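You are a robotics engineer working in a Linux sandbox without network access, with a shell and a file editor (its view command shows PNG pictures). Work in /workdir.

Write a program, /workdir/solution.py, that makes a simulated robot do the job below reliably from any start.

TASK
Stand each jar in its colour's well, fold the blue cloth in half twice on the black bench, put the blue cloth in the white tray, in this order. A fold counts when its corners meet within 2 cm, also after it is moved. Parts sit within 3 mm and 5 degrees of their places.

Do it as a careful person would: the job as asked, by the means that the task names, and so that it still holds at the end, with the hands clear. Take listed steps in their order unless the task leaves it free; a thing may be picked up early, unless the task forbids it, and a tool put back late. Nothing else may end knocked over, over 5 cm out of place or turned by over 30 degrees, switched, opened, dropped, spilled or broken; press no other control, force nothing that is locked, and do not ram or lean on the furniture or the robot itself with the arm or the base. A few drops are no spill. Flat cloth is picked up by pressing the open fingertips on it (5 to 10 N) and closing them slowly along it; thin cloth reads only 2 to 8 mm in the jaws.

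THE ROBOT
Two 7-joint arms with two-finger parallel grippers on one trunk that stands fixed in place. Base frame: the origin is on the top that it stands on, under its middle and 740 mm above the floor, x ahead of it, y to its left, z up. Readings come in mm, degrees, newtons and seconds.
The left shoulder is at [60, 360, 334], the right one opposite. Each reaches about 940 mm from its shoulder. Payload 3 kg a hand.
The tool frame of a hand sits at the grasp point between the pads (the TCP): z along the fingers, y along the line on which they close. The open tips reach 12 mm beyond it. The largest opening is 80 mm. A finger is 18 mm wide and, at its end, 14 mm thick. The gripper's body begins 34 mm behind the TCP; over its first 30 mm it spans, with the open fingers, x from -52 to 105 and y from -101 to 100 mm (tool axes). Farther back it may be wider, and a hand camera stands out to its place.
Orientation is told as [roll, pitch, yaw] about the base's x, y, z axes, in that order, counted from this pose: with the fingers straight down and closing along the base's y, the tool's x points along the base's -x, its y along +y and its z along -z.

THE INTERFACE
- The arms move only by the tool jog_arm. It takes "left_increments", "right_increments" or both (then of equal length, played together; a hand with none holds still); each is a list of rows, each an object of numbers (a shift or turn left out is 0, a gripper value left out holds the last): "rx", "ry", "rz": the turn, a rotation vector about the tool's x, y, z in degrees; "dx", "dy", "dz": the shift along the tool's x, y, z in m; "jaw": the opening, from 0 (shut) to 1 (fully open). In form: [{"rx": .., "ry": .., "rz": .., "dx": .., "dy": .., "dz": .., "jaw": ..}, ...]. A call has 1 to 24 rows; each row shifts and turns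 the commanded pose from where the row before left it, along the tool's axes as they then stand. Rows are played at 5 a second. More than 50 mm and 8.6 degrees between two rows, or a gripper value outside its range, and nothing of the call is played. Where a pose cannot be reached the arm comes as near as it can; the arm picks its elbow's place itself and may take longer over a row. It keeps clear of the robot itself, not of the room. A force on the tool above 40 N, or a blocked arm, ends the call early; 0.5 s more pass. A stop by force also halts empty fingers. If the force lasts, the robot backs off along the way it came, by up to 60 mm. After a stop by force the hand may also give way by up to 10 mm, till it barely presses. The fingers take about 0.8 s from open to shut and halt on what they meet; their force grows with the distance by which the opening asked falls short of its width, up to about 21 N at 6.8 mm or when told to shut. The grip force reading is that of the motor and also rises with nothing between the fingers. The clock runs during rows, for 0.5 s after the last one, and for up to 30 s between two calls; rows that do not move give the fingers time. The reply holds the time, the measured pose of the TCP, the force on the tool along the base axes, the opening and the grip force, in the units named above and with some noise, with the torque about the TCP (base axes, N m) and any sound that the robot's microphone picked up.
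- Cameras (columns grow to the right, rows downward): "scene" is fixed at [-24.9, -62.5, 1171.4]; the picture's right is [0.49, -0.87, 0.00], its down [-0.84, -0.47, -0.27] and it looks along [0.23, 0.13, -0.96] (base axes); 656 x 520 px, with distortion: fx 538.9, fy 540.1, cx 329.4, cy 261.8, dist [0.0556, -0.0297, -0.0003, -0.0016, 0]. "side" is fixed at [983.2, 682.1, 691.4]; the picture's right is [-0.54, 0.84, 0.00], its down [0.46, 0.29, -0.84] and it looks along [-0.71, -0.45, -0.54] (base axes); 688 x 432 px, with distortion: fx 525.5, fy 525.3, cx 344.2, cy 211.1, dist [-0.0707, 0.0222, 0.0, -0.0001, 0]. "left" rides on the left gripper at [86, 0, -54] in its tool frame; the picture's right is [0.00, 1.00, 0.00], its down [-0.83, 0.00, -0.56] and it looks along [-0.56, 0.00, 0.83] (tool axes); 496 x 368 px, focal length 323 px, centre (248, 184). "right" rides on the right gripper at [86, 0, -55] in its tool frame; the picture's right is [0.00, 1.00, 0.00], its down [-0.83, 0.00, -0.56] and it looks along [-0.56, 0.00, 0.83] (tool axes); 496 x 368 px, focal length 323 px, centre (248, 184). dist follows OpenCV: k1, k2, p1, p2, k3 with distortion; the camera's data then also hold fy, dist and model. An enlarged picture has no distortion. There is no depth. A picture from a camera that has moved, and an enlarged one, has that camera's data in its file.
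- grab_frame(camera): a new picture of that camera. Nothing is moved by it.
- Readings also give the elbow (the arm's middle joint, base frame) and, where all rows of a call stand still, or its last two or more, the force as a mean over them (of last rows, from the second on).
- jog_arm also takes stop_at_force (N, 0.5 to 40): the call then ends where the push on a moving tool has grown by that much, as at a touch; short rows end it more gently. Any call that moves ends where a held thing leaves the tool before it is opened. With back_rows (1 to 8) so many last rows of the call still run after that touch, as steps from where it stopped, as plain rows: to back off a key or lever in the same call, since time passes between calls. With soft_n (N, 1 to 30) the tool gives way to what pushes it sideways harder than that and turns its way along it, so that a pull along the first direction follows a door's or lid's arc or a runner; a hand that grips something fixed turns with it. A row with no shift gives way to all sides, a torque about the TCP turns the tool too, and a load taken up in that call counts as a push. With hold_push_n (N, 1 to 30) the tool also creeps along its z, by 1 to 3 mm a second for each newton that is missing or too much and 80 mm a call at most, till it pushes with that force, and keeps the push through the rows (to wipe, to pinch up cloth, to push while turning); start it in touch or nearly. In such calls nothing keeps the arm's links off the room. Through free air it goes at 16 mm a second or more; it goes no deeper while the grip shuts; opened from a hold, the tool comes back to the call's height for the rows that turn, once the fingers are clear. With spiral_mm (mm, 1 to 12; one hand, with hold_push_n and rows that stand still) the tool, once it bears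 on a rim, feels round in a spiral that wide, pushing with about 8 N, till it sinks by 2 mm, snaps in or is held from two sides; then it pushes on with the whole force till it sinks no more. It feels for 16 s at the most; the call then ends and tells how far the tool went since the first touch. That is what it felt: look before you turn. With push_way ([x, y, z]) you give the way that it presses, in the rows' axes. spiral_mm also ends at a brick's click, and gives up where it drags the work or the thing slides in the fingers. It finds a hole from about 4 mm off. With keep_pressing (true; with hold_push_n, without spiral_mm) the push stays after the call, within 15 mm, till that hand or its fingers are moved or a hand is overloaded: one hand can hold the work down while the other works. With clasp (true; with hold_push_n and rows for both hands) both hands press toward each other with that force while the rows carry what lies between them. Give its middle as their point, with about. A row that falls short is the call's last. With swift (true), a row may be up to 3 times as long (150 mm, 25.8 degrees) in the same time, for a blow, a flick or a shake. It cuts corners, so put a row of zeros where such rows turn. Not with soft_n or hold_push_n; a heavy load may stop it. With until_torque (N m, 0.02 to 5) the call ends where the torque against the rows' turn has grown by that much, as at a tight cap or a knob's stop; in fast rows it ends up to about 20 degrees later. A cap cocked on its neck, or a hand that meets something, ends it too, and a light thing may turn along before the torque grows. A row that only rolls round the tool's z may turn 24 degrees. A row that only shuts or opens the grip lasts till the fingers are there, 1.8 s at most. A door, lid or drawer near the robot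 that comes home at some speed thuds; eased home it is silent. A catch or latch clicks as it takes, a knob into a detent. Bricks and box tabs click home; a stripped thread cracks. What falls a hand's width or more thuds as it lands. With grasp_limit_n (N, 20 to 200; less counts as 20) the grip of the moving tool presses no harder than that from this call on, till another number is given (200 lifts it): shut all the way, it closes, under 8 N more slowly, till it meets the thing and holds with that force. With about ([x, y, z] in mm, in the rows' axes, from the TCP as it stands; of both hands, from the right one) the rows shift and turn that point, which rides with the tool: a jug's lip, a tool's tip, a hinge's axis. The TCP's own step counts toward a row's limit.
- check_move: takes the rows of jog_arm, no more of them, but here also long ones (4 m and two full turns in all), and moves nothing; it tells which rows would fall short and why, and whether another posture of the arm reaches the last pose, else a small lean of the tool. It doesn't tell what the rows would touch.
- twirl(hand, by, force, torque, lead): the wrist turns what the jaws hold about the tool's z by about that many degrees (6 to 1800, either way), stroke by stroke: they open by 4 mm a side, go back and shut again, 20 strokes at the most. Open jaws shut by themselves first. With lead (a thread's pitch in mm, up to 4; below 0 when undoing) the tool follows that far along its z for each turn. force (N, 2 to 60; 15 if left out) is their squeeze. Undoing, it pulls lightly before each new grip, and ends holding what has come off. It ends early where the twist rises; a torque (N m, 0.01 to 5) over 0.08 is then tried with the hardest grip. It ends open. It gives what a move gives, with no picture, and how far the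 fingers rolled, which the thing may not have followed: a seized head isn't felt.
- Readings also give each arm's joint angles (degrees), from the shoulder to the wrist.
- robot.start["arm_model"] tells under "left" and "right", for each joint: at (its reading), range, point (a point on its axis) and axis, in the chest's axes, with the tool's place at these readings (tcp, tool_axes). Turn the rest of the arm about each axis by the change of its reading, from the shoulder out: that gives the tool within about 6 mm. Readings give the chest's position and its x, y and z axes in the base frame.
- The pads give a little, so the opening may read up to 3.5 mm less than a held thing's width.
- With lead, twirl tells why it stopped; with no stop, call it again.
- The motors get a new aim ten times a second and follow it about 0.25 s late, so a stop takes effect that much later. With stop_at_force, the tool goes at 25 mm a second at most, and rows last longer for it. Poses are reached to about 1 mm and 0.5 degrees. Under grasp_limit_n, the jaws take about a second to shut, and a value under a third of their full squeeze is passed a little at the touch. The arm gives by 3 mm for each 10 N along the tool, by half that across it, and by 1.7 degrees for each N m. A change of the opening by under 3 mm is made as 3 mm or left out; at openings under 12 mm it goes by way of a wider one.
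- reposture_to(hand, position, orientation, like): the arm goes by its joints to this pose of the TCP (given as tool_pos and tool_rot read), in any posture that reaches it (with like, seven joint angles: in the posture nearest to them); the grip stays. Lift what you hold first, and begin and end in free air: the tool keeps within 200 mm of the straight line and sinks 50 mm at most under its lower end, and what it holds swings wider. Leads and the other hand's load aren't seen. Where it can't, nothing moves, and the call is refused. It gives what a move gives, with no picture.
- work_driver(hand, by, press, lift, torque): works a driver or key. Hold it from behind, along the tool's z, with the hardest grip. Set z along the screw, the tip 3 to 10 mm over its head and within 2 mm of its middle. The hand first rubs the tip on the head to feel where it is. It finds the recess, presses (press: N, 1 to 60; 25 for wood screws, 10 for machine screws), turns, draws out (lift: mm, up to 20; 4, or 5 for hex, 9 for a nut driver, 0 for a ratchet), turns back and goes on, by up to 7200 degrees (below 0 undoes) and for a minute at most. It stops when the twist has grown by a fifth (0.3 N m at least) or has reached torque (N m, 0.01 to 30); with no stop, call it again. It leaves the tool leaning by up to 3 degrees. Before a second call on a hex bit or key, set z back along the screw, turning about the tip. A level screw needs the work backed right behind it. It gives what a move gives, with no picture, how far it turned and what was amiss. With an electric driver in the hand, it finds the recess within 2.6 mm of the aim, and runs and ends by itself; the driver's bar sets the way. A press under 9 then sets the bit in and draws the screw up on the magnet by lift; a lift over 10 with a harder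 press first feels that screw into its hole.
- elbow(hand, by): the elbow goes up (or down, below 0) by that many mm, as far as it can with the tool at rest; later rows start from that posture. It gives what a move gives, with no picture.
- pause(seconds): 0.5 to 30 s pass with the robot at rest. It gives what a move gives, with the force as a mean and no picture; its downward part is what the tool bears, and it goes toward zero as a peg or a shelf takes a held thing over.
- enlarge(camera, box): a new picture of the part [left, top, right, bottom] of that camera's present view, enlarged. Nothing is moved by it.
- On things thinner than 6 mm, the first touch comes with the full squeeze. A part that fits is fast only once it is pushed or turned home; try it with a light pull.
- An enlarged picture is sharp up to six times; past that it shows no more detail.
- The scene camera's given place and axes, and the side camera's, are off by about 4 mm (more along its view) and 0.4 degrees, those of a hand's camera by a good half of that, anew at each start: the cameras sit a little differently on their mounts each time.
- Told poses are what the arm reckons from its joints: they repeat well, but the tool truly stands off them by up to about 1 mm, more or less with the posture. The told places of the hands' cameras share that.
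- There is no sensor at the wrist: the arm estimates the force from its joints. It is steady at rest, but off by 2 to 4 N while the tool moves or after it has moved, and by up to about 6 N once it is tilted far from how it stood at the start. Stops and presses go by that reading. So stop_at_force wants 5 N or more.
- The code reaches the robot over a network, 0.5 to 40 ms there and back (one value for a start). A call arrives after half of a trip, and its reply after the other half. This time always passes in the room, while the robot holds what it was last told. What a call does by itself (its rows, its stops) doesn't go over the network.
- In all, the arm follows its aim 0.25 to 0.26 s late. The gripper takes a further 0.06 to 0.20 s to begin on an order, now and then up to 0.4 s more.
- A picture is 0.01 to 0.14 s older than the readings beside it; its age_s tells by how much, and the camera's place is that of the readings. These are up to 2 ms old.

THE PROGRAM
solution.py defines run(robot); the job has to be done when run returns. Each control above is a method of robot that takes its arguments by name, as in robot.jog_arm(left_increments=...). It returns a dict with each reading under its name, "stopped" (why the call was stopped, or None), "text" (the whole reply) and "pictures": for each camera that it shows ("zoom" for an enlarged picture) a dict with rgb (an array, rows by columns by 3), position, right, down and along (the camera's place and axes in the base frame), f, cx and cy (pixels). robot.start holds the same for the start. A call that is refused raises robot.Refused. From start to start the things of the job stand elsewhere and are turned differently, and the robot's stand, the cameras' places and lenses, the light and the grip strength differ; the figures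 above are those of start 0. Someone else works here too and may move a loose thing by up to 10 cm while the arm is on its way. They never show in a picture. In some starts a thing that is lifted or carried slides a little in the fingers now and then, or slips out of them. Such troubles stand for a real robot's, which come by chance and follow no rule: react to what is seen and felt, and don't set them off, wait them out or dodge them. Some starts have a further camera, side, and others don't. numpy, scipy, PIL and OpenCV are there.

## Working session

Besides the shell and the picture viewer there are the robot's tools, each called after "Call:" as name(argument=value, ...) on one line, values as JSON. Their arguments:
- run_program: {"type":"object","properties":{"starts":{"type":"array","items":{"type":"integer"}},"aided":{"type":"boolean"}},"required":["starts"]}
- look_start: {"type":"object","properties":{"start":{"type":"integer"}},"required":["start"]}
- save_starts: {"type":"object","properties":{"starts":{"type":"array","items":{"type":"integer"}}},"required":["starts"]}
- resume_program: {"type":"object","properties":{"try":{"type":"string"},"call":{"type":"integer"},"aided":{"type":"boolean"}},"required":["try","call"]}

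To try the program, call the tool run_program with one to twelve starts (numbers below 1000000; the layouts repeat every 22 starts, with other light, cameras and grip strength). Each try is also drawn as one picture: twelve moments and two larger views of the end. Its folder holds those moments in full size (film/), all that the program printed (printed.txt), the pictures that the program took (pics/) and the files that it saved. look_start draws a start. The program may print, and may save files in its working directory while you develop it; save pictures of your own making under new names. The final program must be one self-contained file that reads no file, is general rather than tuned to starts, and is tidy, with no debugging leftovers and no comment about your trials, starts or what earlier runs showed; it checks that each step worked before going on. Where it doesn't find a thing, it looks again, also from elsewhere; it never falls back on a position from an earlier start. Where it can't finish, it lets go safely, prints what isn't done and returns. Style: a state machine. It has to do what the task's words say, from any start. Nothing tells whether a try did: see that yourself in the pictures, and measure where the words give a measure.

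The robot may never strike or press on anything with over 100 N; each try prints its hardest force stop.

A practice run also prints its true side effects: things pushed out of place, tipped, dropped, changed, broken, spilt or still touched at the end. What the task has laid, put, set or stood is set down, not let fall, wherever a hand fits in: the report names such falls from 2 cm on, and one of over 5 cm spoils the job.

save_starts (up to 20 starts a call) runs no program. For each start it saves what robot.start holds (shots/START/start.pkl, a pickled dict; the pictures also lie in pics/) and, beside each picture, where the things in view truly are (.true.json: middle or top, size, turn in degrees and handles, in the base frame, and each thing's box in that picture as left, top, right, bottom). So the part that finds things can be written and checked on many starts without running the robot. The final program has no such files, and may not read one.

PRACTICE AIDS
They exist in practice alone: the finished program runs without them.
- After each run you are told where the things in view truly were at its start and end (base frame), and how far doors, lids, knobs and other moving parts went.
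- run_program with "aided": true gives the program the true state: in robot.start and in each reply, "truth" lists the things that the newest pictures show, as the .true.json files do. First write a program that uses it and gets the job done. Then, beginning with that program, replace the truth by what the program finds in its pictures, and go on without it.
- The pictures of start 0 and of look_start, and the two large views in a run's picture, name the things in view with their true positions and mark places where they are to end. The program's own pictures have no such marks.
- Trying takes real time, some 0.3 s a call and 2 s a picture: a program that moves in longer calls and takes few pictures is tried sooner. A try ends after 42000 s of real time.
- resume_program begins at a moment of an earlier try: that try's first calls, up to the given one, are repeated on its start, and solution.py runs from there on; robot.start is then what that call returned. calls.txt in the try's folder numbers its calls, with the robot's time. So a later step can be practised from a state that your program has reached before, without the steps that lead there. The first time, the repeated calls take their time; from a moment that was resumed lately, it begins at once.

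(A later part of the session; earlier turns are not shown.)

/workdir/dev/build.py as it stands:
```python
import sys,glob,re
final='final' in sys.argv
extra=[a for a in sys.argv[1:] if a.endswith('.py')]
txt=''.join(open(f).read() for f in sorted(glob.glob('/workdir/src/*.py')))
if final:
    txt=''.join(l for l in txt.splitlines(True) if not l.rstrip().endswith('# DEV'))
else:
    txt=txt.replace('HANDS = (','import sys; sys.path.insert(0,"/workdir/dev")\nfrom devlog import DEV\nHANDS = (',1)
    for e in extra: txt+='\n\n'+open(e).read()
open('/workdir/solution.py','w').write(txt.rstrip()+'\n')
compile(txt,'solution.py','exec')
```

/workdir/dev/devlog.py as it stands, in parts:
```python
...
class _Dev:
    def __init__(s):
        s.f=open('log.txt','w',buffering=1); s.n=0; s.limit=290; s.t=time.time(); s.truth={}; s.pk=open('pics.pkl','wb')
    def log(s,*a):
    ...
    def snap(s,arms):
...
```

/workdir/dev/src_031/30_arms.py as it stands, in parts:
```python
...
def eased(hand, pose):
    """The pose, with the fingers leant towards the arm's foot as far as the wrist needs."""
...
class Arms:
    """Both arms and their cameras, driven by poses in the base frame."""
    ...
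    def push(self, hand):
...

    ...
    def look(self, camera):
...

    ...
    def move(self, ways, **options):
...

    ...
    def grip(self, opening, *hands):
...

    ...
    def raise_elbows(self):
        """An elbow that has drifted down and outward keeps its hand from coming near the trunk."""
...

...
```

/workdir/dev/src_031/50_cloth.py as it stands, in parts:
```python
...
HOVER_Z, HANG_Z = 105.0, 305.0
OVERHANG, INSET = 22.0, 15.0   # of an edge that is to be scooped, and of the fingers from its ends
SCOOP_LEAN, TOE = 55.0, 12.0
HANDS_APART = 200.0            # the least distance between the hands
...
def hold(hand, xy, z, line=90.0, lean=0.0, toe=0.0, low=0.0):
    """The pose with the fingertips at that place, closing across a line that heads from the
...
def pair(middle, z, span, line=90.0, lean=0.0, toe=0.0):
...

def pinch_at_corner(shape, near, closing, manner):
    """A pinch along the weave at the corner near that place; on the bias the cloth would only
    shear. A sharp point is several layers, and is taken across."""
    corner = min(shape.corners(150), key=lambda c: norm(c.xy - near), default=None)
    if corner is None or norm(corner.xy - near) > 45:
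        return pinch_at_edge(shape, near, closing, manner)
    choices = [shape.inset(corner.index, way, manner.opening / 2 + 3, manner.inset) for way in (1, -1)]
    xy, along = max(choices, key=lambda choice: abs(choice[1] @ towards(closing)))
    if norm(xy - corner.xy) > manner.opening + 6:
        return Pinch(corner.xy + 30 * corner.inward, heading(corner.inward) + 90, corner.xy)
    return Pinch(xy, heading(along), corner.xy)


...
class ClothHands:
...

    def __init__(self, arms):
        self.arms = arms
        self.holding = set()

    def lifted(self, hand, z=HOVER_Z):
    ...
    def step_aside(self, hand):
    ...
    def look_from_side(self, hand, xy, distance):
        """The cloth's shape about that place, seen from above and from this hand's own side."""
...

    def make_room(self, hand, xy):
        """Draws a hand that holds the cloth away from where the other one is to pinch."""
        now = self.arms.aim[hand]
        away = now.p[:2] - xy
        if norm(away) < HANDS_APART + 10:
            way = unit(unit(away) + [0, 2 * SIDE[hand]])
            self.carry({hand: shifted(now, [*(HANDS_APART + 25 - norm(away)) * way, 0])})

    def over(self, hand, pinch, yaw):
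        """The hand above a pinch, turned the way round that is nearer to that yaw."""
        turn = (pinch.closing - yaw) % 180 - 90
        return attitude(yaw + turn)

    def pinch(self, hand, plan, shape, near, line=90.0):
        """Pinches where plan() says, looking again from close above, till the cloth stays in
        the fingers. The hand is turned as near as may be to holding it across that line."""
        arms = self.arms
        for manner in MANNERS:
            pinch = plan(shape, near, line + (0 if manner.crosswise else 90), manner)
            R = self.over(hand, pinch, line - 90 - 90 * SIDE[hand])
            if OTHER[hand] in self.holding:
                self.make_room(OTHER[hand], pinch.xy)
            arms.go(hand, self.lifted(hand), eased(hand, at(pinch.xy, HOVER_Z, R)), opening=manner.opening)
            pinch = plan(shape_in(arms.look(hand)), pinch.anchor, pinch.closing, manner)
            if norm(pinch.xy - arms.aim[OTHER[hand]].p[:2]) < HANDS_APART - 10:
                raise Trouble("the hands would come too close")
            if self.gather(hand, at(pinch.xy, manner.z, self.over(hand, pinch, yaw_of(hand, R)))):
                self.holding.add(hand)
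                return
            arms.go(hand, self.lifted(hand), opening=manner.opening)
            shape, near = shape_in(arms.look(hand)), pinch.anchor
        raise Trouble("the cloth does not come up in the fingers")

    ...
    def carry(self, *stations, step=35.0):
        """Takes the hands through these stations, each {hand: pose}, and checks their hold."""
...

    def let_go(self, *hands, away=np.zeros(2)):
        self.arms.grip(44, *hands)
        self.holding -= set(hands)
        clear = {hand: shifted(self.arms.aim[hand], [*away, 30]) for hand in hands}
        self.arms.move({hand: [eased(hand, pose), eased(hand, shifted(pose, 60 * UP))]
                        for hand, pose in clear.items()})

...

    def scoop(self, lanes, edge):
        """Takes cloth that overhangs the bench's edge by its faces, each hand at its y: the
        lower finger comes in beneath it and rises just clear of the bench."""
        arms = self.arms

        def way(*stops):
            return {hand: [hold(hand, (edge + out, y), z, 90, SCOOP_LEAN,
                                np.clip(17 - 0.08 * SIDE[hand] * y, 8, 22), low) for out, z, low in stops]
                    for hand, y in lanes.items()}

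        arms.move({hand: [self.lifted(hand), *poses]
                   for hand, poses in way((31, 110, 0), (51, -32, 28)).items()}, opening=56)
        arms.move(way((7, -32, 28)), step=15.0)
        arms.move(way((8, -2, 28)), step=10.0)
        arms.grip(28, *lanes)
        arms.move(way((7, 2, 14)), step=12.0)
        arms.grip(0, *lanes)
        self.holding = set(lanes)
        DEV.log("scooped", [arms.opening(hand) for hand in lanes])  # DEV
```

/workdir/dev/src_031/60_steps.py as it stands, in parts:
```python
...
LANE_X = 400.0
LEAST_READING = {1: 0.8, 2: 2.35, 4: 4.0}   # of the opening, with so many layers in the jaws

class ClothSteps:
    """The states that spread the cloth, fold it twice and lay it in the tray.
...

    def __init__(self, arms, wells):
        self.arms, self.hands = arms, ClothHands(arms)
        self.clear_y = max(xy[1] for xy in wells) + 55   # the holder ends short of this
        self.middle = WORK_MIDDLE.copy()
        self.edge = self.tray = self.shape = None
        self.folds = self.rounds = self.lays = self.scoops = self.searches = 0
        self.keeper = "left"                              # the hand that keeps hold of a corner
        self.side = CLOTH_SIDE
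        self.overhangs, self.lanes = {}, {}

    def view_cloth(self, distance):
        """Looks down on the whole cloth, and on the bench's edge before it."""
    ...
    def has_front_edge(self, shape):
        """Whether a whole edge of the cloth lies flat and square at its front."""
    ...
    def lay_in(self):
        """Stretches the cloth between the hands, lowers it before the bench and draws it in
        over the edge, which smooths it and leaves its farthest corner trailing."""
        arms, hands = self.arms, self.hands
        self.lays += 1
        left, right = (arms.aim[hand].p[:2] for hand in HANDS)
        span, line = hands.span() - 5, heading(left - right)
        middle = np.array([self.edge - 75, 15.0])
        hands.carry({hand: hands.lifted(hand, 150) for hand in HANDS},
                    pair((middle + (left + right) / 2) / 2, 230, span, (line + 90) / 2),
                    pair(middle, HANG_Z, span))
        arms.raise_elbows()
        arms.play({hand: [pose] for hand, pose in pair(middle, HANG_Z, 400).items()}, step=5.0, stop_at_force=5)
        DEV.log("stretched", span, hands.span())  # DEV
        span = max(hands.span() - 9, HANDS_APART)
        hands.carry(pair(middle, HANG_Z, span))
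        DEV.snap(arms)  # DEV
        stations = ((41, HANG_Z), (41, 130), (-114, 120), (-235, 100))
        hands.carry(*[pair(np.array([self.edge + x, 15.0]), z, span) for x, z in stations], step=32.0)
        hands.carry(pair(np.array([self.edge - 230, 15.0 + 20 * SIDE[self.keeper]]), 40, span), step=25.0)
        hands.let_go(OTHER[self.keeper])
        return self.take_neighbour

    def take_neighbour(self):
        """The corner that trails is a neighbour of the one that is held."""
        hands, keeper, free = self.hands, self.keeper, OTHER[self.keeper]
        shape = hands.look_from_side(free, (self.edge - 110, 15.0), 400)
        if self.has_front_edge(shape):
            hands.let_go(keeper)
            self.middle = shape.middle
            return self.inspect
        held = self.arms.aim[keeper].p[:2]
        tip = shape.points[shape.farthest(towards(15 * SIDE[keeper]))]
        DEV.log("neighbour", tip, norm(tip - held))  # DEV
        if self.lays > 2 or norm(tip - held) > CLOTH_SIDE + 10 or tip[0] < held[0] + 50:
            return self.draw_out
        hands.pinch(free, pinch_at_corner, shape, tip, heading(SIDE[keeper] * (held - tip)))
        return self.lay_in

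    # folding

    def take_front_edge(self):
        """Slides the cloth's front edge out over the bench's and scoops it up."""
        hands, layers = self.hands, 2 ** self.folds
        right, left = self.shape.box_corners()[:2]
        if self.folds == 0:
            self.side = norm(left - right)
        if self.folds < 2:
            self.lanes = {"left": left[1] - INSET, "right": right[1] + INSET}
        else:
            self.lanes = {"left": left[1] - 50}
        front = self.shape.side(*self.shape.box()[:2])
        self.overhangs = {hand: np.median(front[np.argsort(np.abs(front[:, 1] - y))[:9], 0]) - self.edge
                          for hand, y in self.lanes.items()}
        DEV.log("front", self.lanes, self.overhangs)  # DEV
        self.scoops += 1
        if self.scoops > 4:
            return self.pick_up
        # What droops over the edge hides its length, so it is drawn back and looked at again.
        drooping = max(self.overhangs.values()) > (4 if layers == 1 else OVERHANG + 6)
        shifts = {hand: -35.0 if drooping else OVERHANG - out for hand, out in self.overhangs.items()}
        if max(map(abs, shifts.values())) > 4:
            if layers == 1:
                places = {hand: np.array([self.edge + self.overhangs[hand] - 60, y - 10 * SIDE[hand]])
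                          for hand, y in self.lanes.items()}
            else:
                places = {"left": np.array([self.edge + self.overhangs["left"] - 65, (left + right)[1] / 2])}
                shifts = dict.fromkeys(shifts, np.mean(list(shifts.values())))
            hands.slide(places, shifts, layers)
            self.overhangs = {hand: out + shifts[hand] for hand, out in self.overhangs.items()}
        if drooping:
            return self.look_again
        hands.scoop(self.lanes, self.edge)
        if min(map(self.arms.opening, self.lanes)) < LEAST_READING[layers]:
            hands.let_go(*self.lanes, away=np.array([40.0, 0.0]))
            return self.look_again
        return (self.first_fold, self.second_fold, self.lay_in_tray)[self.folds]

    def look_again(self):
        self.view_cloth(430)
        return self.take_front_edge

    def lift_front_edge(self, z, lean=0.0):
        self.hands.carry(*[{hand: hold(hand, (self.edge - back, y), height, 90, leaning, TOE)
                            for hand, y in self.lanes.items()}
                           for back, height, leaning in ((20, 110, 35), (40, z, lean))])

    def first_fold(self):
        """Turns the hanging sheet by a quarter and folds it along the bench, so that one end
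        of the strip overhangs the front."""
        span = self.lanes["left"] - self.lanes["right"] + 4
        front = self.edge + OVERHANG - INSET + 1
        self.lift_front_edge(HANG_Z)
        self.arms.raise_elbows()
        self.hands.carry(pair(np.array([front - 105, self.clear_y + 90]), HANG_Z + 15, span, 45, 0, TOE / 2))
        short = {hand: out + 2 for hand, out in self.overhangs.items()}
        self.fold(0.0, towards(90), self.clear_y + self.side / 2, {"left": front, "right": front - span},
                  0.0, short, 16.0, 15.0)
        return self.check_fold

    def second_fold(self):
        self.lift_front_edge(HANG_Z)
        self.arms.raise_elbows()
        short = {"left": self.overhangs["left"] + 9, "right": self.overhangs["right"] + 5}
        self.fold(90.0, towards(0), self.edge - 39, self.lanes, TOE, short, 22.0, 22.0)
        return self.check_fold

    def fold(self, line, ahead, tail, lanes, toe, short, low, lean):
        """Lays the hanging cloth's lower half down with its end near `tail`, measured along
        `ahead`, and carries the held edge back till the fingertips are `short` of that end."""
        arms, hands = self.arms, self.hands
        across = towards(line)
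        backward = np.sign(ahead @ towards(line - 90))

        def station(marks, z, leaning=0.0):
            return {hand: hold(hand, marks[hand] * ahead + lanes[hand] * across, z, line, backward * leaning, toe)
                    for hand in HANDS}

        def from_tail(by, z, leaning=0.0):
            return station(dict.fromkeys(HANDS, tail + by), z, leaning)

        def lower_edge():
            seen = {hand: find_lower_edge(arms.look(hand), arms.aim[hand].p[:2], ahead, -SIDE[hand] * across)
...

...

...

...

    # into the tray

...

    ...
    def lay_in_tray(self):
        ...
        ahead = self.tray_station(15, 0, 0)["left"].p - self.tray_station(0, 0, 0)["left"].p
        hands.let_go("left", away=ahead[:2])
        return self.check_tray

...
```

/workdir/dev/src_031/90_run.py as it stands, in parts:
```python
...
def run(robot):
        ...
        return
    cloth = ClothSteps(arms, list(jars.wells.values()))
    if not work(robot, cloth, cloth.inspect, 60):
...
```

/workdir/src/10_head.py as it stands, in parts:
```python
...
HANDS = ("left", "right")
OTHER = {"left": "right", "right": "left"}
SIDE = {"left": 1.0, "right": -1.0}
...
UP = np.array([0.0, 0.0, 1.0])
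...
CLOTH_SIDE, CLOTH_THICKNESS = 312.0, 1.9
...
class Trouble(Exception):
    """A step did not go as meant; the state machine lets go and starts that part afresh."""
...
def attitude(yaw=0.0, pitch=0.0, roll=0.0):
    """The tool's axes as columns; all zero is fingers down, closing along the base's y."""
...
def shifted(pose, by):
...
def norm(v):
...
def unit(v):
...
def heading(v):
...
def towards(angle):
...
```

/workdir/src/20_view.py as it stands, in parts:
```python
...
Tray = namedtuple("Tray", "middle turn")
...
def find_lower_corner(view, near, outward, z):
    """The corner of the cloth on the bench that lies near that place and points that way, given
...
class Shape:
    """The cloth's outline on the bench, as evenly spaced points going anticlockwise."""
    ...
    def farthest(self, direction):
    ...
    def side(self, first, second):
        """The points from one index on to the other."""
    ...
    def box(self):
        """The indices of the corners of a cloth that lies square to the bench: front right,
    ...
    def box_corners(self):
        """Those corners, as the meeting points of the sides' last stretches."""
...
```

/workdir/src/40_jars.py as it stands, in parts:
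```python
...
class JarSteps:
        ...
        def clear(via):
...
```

```bash
cd /workdir; python3 - <<'EOF'
import re
p='src/50_cloth.py'; s=open(p).read()
a=s.index("    def make_room"); b=s.index("    def over(")
s=s[:a]+s[b:]
s=s.replace("""            if OTHER[hand] in self.holding:
                self.make_room(OTHER[hand], pinch.xy)
""","""            self.keep_apart(hand, pinch.xy)
""")
s=s.replace("""            if norm(pinch.xy - arms.aim[OTHER[hand]].p[:2]) < HANDS_APART - 10:
                raise Trouble("the hands would come too close")
""","""            self.keep_apart(hand, pinch.xy)
""")
s=s.replace("""    def over(self, hand""","""    def keep_apart(self, hand, xy):
        if norm(xy - self.arms.aim[OTHER[hand]].p[:2]) < HANDS_APART - 12:
            raise Trouble("the hands would come too close")

    def over(self, hand""")
a=s.index("    def let_go"); b=s.index("    def scoop")
s=s[:a]+'''    def let_go(self, *hands):
        self.arms.grip(44, *hands)
        self.holding -= set(hands)
        self.arms.move({hand: [eased(hand, shifted(self.arms.aim[hand], rise * UP)) for rise in (30, 90)]
                        for hand in hands})

    def draw_off(self, way, *hands):
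        """Opens leaning fingers a little and draws them level from under the edge they held."""
        self.arms.grip(16, *hands)
        self.holding -= set(hands)
        for shift, step in (([*34 * way, 3], 9.0), ([*10 * way, 80], 30.0)):
            self.arms.move({hand: [shifted(self.arms.aim[hand], shift)] for hand in hands}, step=step)

    def slide(self, way, layers, opening, legs=1):
        """Presses lightly on the cloth and slides it. way(share, z) is the hands' station at
        that share of the way, with the fingertips at that height."""
        arms, z = self.arms, 1.25 * layers - 0.4
        arms.move(through({hand: self.lifted(hand) for hand in way(0, z)}, way(0, 95), way(0, z + 14)),
                  opening=opening)
        arms.move(through(way(0, z)), step=5.0)
        arms.move(through(*[way((leg + 1) / legs, z) for leg in range(legs)]), step=7.0)
        DEV.log("slid", [arms.push(hand) for hand in HANDS])  # DEV
        arms.move(through(way(1, 95)))

'''+s[b:]
s=s.replace('''def pinch_at_corner(''','''def through(*stations):
    """Each hand's way through stations that are given as {hand: pose}."""
    return {hand: [station[hand] for station in stations] for hand in stations[0]}


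def pinch_at_corner(''',1)
open(p,'w').write(s)

p='src/60_steps.py'; s=open(p).read()
s=s.replace('''        stations = ((41, HANG_Z), (41, 130), (-114, 120), (-235, 100))
''','''        stations = ((41, HANG_Z), (41, 130), (-114, 120), (-235, 70 if self.lays == 1 else 125))
''')
a=s.index("    def take_neighbour"); b=s.index("    # folding")
s=s[:a]+'''    def take_neighbour(self):
        """The corner that trails is a neighbour of the one that is held."""
        hands, keeper, free = self.hands, self.keeper, OTHER[self.keeper]
        shape = self.shape = hands.look_from_side(free, (self.edge - 110, 15.0), 420)
        if self.has_front_edge(shape) or (self.lays > 1 and shape.area > 0.6 * CLOTH_SIDE ** 2):
            hands.let_go(keeper)
            self.middle = shape.middle
            return self.inspect
        held = self.arms.aim[keeper].p[:2]
        tip = self.tip = shape.points[shape.farthest(towards(15 * SIDE[keeper]))]
        DEV.log("neighbour", tip, norm(tip - held))  # DEV
        if self.lays > 2 or norm(tip - held) > CLOTH_SIDE + 10 or tip[0] < held[0] + 50:
            return self.draw_out
        if norm(tip - held) < HANDS_APART + 32:
            return self.part_corners
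        hands.pinch(free, pinch_at_corner, shape, tip, heading(SIDE[keeper] * (held - tip)))
        return self.lay_in

    def part_corners(self):
        """Two corners that lie too close for both hands are taken one after the other: the
        trailing one is drawn away, and the first is pinched afresh."""
        hands, keeper, free = self.hands, self.keeper, OTHER[self.keeper]
        held = self.arms.aim[keeper].p[:2]
        hands.carry({keeper: eased(keeper, hold(keeper, held, 15))})
        hands.let_go(keeper)
        hands.step_aside(keeper)
        way = towards(-50 * SIDE[keeper])
        line = heading(-SIDE[keeper] * way)
        hands.pinch(free, pinch_at_corner, self.shape, self.tip, line)
        hands.carry({free: hold(free, held + 225 * way, 45, line)}, step=25.0)
        hands.pinch(keeper, pinch_at_corner, hands.look_from_side(keeper, held, 280), held - 20 * way, line)
        return self.lay_in

'''+s[b:]
a=s.index("    # folding"); b=s.index("    # into the tray")
s=s[:a]+'''    # folding

    def take_front_edge(self):
        """Slides the cloth's front edge out over the bench's and scoops it up."""
        hands, layers = self.hands, 2 ** self.folds
        right, left = self.shape.box_corners()[:2]
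        if self.folds < 2:
            self.lanes = {"left": left[1] - INSET, "right": right[1] + INSET}
        else:
            self.lanes = {"left": left[1] - 50}
        front = self.shape.side(*self.shape.box()[:2])
        self.overhangs = {hand: np.median(front[np.argsort(np.abs(front[:, 1] - y))[:9], 0]) - self.edge
                          for hand, y in self.lanes.items()}
        DEV.log("front", self.lanes, self.overhangs)  # DEV
        self.scoops += 1
        if self.scoops > 4:
            return self.pick_up
        # What droops over the edge hides its length, so it is drawn back and looked at again.
        drooping = max(self.overhangs.values()) > (4 if layers == 1 else OVERHANG + 6)
        shifts = {hand: -35.0 if drooping else OVERHANG - out for hand, out in self.overhangs.items()}
        if max(map(abs, shifts.values())) > 4:
            if layers == 1:
                places = {hand: np.array([self.edge + self.overhangs[hand] - 60, y - 10 * SIDE[hand]])
                          for hand, y in self.lanes.items()}
            else:
                places = {"left": np.array([self.edge + self.overhangs["left"] - 65, (left + right)[1] / 2])}
                shifts = dict.fromkeys(shifts, np.mean(list(shifts.values())))
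            hands.slide(lambda share, z: {hand: hold(hand, xy + [share * shifts[hand], 0], z)
                                          for hand, xy in places.items()}, layers, 30)
            self.overhangs = {hand: out + shifts[hand] for hand, out in self.overhangs.items()}
        if drooping:
            return self.look_again
        hands.scoop(self.lanes, self.edge)
        if min(map(self.arms.opening, self.lanes)) < LEAST_READING[layers]:
            hands.draw_off(towards(0), *self.lanes)
            return self.look_again
        return self.fold if self.folds < 2 else self.lay_in_tray

    def look_again(self):
        self.view_cloth(430)
        return self.take_front_edge

    def lift_front_edge(self, z, lean=0.0):
        self.hands.carry(*[{hand: hold(hand, (self.edge - back, y), height, 90, leaning, TOE)
                            for hand, y in self.lanes.items()}
                           for back, height, leaning in ((20, 110, 35), (40, z, lean))])

    def fold(self):
        """Lowers the hanging cloth before the bench and draws it in over the edge till its lower
        half lies flat, then carries the held corners forward onto that half's corners."""
        arms, hands = self.arms, self.hands
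        thickness = CLOTH_THICKNESS * 2 ** self.folds
        reach = (self.lanes["left"] - self.lanes["right"]) / 2 + 1
        ends = {hand: np.array([self.edge - 35, FOLD_LANE[self.folds] + SIDE[hand] * reach]) for hand in HANDS}

        def station(back, z, lean=0.0):
            return {hand: hold(hand, ends[hand] - [back[hand] if isinstance(back, dict) else back, 0],
                               z, 90, lean, TOE) for hand in HANDS}

        def find_ends():
            corners = {hand: find_lower_corner(arms.look(hand), ends[hand] + [0, SIDE[hand] * INSET],
                                               np.array([1, SIDE[hand]]), thickness) for hand in HANDS}
            DEV.log("lower", corners)  # DEV
            if any(corner is None for corner in corners.values()):
                raise Trouble("the lower half's corners are not in view")
            if abs(norm(corners["left"] - corners["right"]) - 2 * (reach + INSET)) > 22:
                raise Trouble("the lower half does not lie flat")
            middle = np.mean(list(corners.values()), 0)[1]
            return {hand: np.array([corners[hand][0], middle + SIDE[hand] * reach]) for hand in HANDS}

        self.lift_front_edge(HANG_Z + 10)
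        arms.raise_elbows()
        hands.carry(station(-76, HANG_Z + 10))
        DEV.snap(arms)  # DEV
        hands.carry(station(-76, 135), station(190, 135), step=30.0)
        DEV.snap(arms)  # DEV
        hands.carry(station(135, 115), station(90, 90, 10), step=25.0)
        ends = find_ends()
        hands.carry(station(50, 52, 30), step=15.0)
        ends = find_ends()
        short = {hand: out - FOLD_LEAD[self.folds] for hand, out in self.overhangs.items()}
        hands.carry(station(short, 19 + thickness, 45), step=10.0)
        DEV.log("aimed", ends, short); arms.look("left")  # DEV
        hands.draw_off(towards(0), *HANDS)
        self.middle = (ends["left"] + ends["right"]) / 2 - [78, 0]
        return self.check_fold

    def is_folded(self, folds):
        """Whether the outline last seen is the rectangle that so many good folds leave."""
        shape = self.shape
        wanted = sorted([CLOTH_SIDE / 2, CLOTH_SIDE / (1 if folds == 1 else 2)])
        DEV.log("folded?", np.sort(shape.sides) - wanted, shape.area / shape.sides.prod())  # DEV
        return np.abs(np.sort(shape.sides) - wanted).max() < 26 and shape.area > 0.85 * shape.sides.prod()

    def check_fold(self):
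        self.view_cloth(400)
        if not self.is_folded(self.folds + 1):
            return self.pick_up
        self.folds += 1
        self.scoops = 0
        return self.turn_strip if self.folds == 1 else self.look_for_tray

    def turn_strip(self):
        """Turns the strip by a quarter under light fingers, so that an end faces the front."""
        corners = self.shape.box_corners()
        start, line = corners.mean(0), heading(corners[1] + corners[2] - corners[0] - corners[3])
        self.middle = np.array([self.edge - 168, FOLD_LANE[1]])
        self.hands.slide(lambda share, z: pair(start + share * (self.middle - start), z, HANDS_APART,
                                               line + share * (180 - line)), 2, 70, legs=9)
        self.view_cloth(430)
        return self.take_front_edge if self.is_folded(1) else self.pick_up

'''+s[b:]
s=s.replace('''LEAST_READING =''','''FOLD_LANE = (30.0, 105.0)                   # the y of the cloth's middle in each fold
FOLD_LEAD = (2.0, 0.0)
LEAST_READING =''')
s=s.replace('''        self.clear_y = max(xy[1] for xy in wells) + 55   # the holder ends short of this
''','').replace("def __init__(self, arms, wells):","def __init__(self, arms):").replace("        self.side = CLOTH_SIDE\n","")
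s=s.replace("self.edge = self.tray = self.shape = None","self.edge = self.tray = self.shape = self.tip = None")
s=s.replace('''        hands.let_go("left", away=ahead[:2])''','''        hands.draw_off(unit(ahead[:2]), "left")''')
open(p,'w').write(s)
p='src/90_run.py'; s=open(p).read()
s=s.replace("ClothSteps(arms, list(jars.wells.values()))","ClothSteps(arms)")
open(p,'w').write(s)
EOF
python3 dev/build.py; ls dev; grep -n "lay_in_tray" -A14 src/60_steps.py | tail -22; grep -n -E "STATE|^  t" runs/031_start10/log.txt | grep -A1 -E "STATE (inspect|take_front_edge)" | cut -c1-60; grep -c . runs/031_start10/calls.txt; sed -n 1,3p runs/031_start10/calls.txt | cut -c1-150
```

```text
__pycache__
base.py
build.py
devlog.py
kit.py
l.sh
lib.py
mont.py
old_cloth.py
s.sh
show.sh
src_031
t_cal.py
t_cal2.py
t_col.py
t_edge.py
t_edge2.py
t_held.py
t_lid.py
t_lid2.py
t_tray.py
tops.py
v.sh
w.py
w2.py
x1.py
x2.py
x3.py
x4.py
x5.py
197-                           for back, height, leaning in ((20, 110, 35), (40, z, lean))])
198-
199-    def fold(self):
200-        """Lowers the hanging cloth before the bench and draws it in over the edge till its lower
201-        half lies flat, then carries the held corners forward onto that half's corners."""
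202-        arms, hands = self.arms, self.hands
--
281:    def lay_in_tray(self):
282-        arms, hands = self.arms, self.hands
283-        self.lift_front_edge(210, 25)
284-        hands.carry(self.tray_station(70, 215, 25), step=30.0)
285-        self.tray = find_tray(arms.look("left"), self.tray.middle) or self.tray
286-        hands.carry(self.tray_station(-55, 205, 30), self.tray_station(-55, 175, 30), step=25.0)
287-        arms.wait(0.5)
288-        hands.carry(*[self.tray_station(*stop) for stop in ((-40, 135, 30), (10, 80, 28), (33, 38, 24), (46, 28, 22))],
289-                    step=15.0)
290-        ahead = self.tray_station(15, 0, 0)["left"].p - self.tray_station(0, 0, 0)["left"].p
291-        hands.draw_off(unit(ahead[:2]), "left")
292-        return self.check_tray
293-
294-    def check_tray(self):
295-        view = self.hands.look_down(np.maximum(self.tray.middle, (320, 0)), 430)
119:STATE inspect
120:  t86.6 (10s) L [207,-132,196][0,25,-50] F[1,0,-1] o45.8
--
216:STATE inspect
217:  t217.3 (7s) L [419,60,306][0,18,-90] F[1,1,0] o79.8 q[
--
222:STATE take_front_edge
224:  t225.7 (11s) L [425,109,28][0,0,-90] F[0,0,0] o29.7 q[
--
261:STATE take_front_edge
263:  t273.4 (11s) L [479,126,28][0,0,-90] F[1,0,1] o30.5 q[
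--
310:STATE take_front_edge
312:  t320.9 (12s) L [469,115,31][0,0,-90] F[1,2,1] o30.0 q[
238
1 1.6 s jog_arm
2 1.6 s grab_frame
3 1.6 s grab_frame
```

```bash
cd /workdir; python3 - <<'EOF'
p='src/50_cloth.py'; s=open(p).read()
a=s.index("    def let_go"); b=s.index("    def draw_off")
s=s[:a]+'''    def let_go(self, *hands, away=(0.0, 0.0)):
        self.arms.grip(44, *hands)
        self.holding -= set(hands)
        self.arms.move({hand: [eased(hand, shifted(self.arms.aim[hand], [*away, rise])) for rise in (30, 90)]
                        for hand in hands})

'''+s[b:]
s=s.replace('''    def draw_off(self, way, *hands):
        """Opens leaning fingers a little and draws them level from under the edge they held."""
        self.arms.grip(16, *hands)
        self.holding -= set(hands)
        for shift, step in (([*34 * way, 3], 9.0), ([*10 * way, 80], 30.0)):
            self.arms.move({hand: [shifted(self.arms.aim[hand], shift)] for hand in hands}, step=step)
''','''    def draw_off(self):
        """Opens the leaning fingers a little and draws them from under the edge they held."""
        self.arms.grip(16, *HANDS)
        self.holding.clear()
        for shift, step in (([34, 0, 3], 9.0), ([10, 0, 80], 30.0)):
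            self.arms.move({hand: [shifted(self.arms.aim[hand], shift)] for hand in HANDS}, step=step)
''')
open(p,'w').write(s)
p='src/60_steps.py'; s=open(p).read()
s=s.replace('hands.draw_off(unit(ahead[:2]), "left")','hands.let_go("left", away=ahead[:2])').replace('hands.draw_off(towards(0), *self.lanes)','hands.let_go(*self.lanes, away=(40.0, 0.0))').replace('hands.draw_off(towards(0), *HANDS)','hands.draw_off()')
open(p,'w').write(s)
EOF
cat > dev/mock.py <<'EOF'
# dry run of states against a robot that follows every row; pictures are stand-ins
import sys,os,pickle; sys.path.insert(0,'/workdir'); sys.path.insert(0,'/workdir/dev'); os.makedirs('/tmp/mk',exist_ok=True); os.chdir('/tmp/mk')
import numpy as np, solution as S
from scipy.spatial.transform import Rotation as Ro
class Robot:
    class Refused(Exception): pass
    def __init__(s):
        s.start=pickle.load(open('/workdir/shots/0/start.pkl','rb')); s.r={k:v for k,v in s.start.items() if k.startswith(('left_','right_','clock'))}; s.r.update(text='',stopped=None)
    def jog_arm(s,**k):
        for h in S.HANDS:
            ro,pi,ya=s.r[h+'_tool_rot']; R=S.attitude(ya,pi,ro); p=np.array(s.r[h+'_tool_pos'],float)
            for w in k.get(h+'_increments',[]):
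                d=np.array([w.get(a,0) for a in ('dx','dy','dz')])*1000; t=[w.get(a,0) for a in ('rx','ry','rz')]
                assert np.linalg.norm(d)<=50 and np.linalg.norm(t)<=8.6,(d,t)
                p=p+R@d; R=R@Ro.from_rotvec(t,degrees=True).as_matrix()
                if 'jaw' in w: s.r[h+'_opening']=max(4.5,80*w['jaw'])
            s.r[h+'_tool_pos']=p.tolist(); s.r[h+'_tool_rot']=Ro.from_matrix(R@np.diag([-1,1,-1.])).as_euler('xyz',degrees=True).tolist()
        s.r['clock']+=0.5+0.2*len(k.get('left_increments') or k['right_increments']); return dict(s.r)
    def grab_frame(s,camera): return dict(s.r,pictures=s.start['pictures'])
    def pause(s,**k): return dict(s.r)
    elbow=pause
    def check_move(s,**k): return dict(text='')
def rect(x0,x1,y0,y1):
    c=np.array([[x1,y0],[x1,y1],[x0,y1],[x0,y0],[x1,y0]],float); return S.Shape(np.vstack([np.linspace(a,b,150,endpoint=False) for a,b in zip(c,c[1:])]))
if __name__=='__main__':
    A=S.Arms(Robot()); C=S.ClothSteps(A); C.edge=529.5
    S.find_lower_corner=lambda v,near,o,z: near+2
    shapes=[rect(340,496,-126,186),rect(205,517,27,183),rect(340,496,27,183),rect(340,496,27,183)]
    def vc(d): C.shape=shapes.pop(0)
    C.view_cloth=vc; C.shape=rect(210,520,-140,172); st=C.take_front_edge
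    S.shape_in=lambda v: rect(300,480,-50,100); S.find_tray=lambda v,a: S.Tray(np.array([300.,520]),20.)
    while st and st.__name__!='check_tray':
        S.DEV.log('STATE',st.__name__); st=st()
    C.keeper='left'; C.tip=np.array([480,-50.]); C.shape=rect(300,480,-50,100); A.aim['left']=S.hold('left',(310,90),40)
    S.DEV.log('STATE part'); print(C.part_corners())
EOF
python3 dev/build.py; python3 dev/mock.py; grep -v WARN /tmp/mk/log.txt | sed 's/ q\[[^]]*\]//g; s/ F\[[^]]*\]//g' | awk '/STATE fold/{f=1} /STATE take_front/{if(f)exit} f' | cut -c1-130
```

```text
STATE fold
  t16.3 (0s) L [490,159,327][0,-12,-90] o4.5 R [490,-127,327][0,-12,90] o4.5 
  t17.4 (0s) L [570,174,327][0,-12,-90] o4.5 R [571,-114,327][0,-12,90] o4.5 
  pic 0 side
  t20.9 (0s) L [304,174,147][-7,-6,-89] o4.5 R [305,-114,147][0,-12,90] o4.5 
  pic 1 side
  t22.6 (0s) L [407,174,102][-10,-12,-88] o4.5 R [407,-114,102][10,-12,88] o4.5 
  pic 2 left
  pic 3 right
lower {'left': array([496.5, 189. ]), 'right': array([ 496.5, -125. ])}
  t24.1 (0s) L [452,176,62][-31,-10,-84] o4.5 R [452,-112,62][31,-10,84] o4.5 
  pic 4 left
  pic 5 right
lower {'left': array([498.5, 191. ]), 'right': array([ 498.5, -123. ])}
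  t25.6 (0s) L [487,178,29][-46,-8,-81] o4.5 R [487,-110,29][46,-8,81] o4.5 
aimed {'left': array([498.5, 176. ]), 'right': array([ 498.5, -108. ])} {'left': np.float64(20.0), 'right': np.float64(20.0)}
  pic 6 left
  t26.3 (0s) L [487,178,29][-46,-8,-81] o16.0 R [487,-110,29][46,-8,81] o16.0 
  t27.6 (0s) L [521,178,32][-46,-8,-81] o16.0 R [521,-110,32][46,-8,81] o16.0 
  t28.7 (0s) L [531,178,112][-46,-8,-81] o16.0 R [531,-110,112][46,-8,81] o16.0 
STATE check_fold
folded? [0. 0.] 0.9997809416990532
STATE turn_strip
  t31.0 (0s) L [418,130,28][0,0,-90] o70.0 R [418,-70,28][0,0,90] o70.0 
  t32.1 (0s) L [418,130,14][0,0,-90] o70.0 R [418,-70,14][0,0,90] o70.0 
  t37.4 (0s) L [290,128,14][0,0,-27] o70.0 R [467,36,14][0,0,153] o70.0 
  t40.1 (0s) L [261,105,14][0,0,0] o70.0 R [462,105,14][0,0,-180] o70.0 
slid [0.0, 0.0]
  t41.0 (0s) L [262,105,107][0,0,0] o70.0 R [462,105,107][0,0,-180] o70.0 
folded? [0. 0.] 0.9997837526133885Traceback (most recent call last):
  File "/workdir/dev/mock.py", line 35, in <module>
    S.DEV.log('STATE part'); print(C.part_corners())
                                   ~~~~~~~~~~~~~~^^
  File "/workdir/solution.py", line 1271, in part_corners
    hands.carry({keeper: eased(keeper, hold(keeper, held, 15))})
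    ~~~~~~~~~~~^^^^^^^^^^^^^^^^^^^^^^^^^^^^^^^^^^^^^^^^^^^^^^^^^
  File "/workdir/solution.py", line 1077, in carry
    self.arms.move({hand: [eased(hand, station[hand]) for station in stations]
    ~~~~~~~~~~~~~~^^^^^^^^^^^^^^^^^^^^^^^^^^^^^^^^^^^^^^^^^^^^^^^^^^^^^^^^^^^^
                    for hand in stations[0]}, step=step)
                    ^^^^^^^^^^^^^^^^^^^^^^^^^^^^^^^^^^^^
  File "/workdir/solution.py", line 591, in move
    raise Trouble("a move ended early: %s" % stopped)
solution.Trouble: a move ended early: fell short
```

```bash
cd /workdir; sed -i 's/s.limit=290/s.limit=320/' dev/devlog.py; python3 dev/build.py
```

```text
(no output)
```

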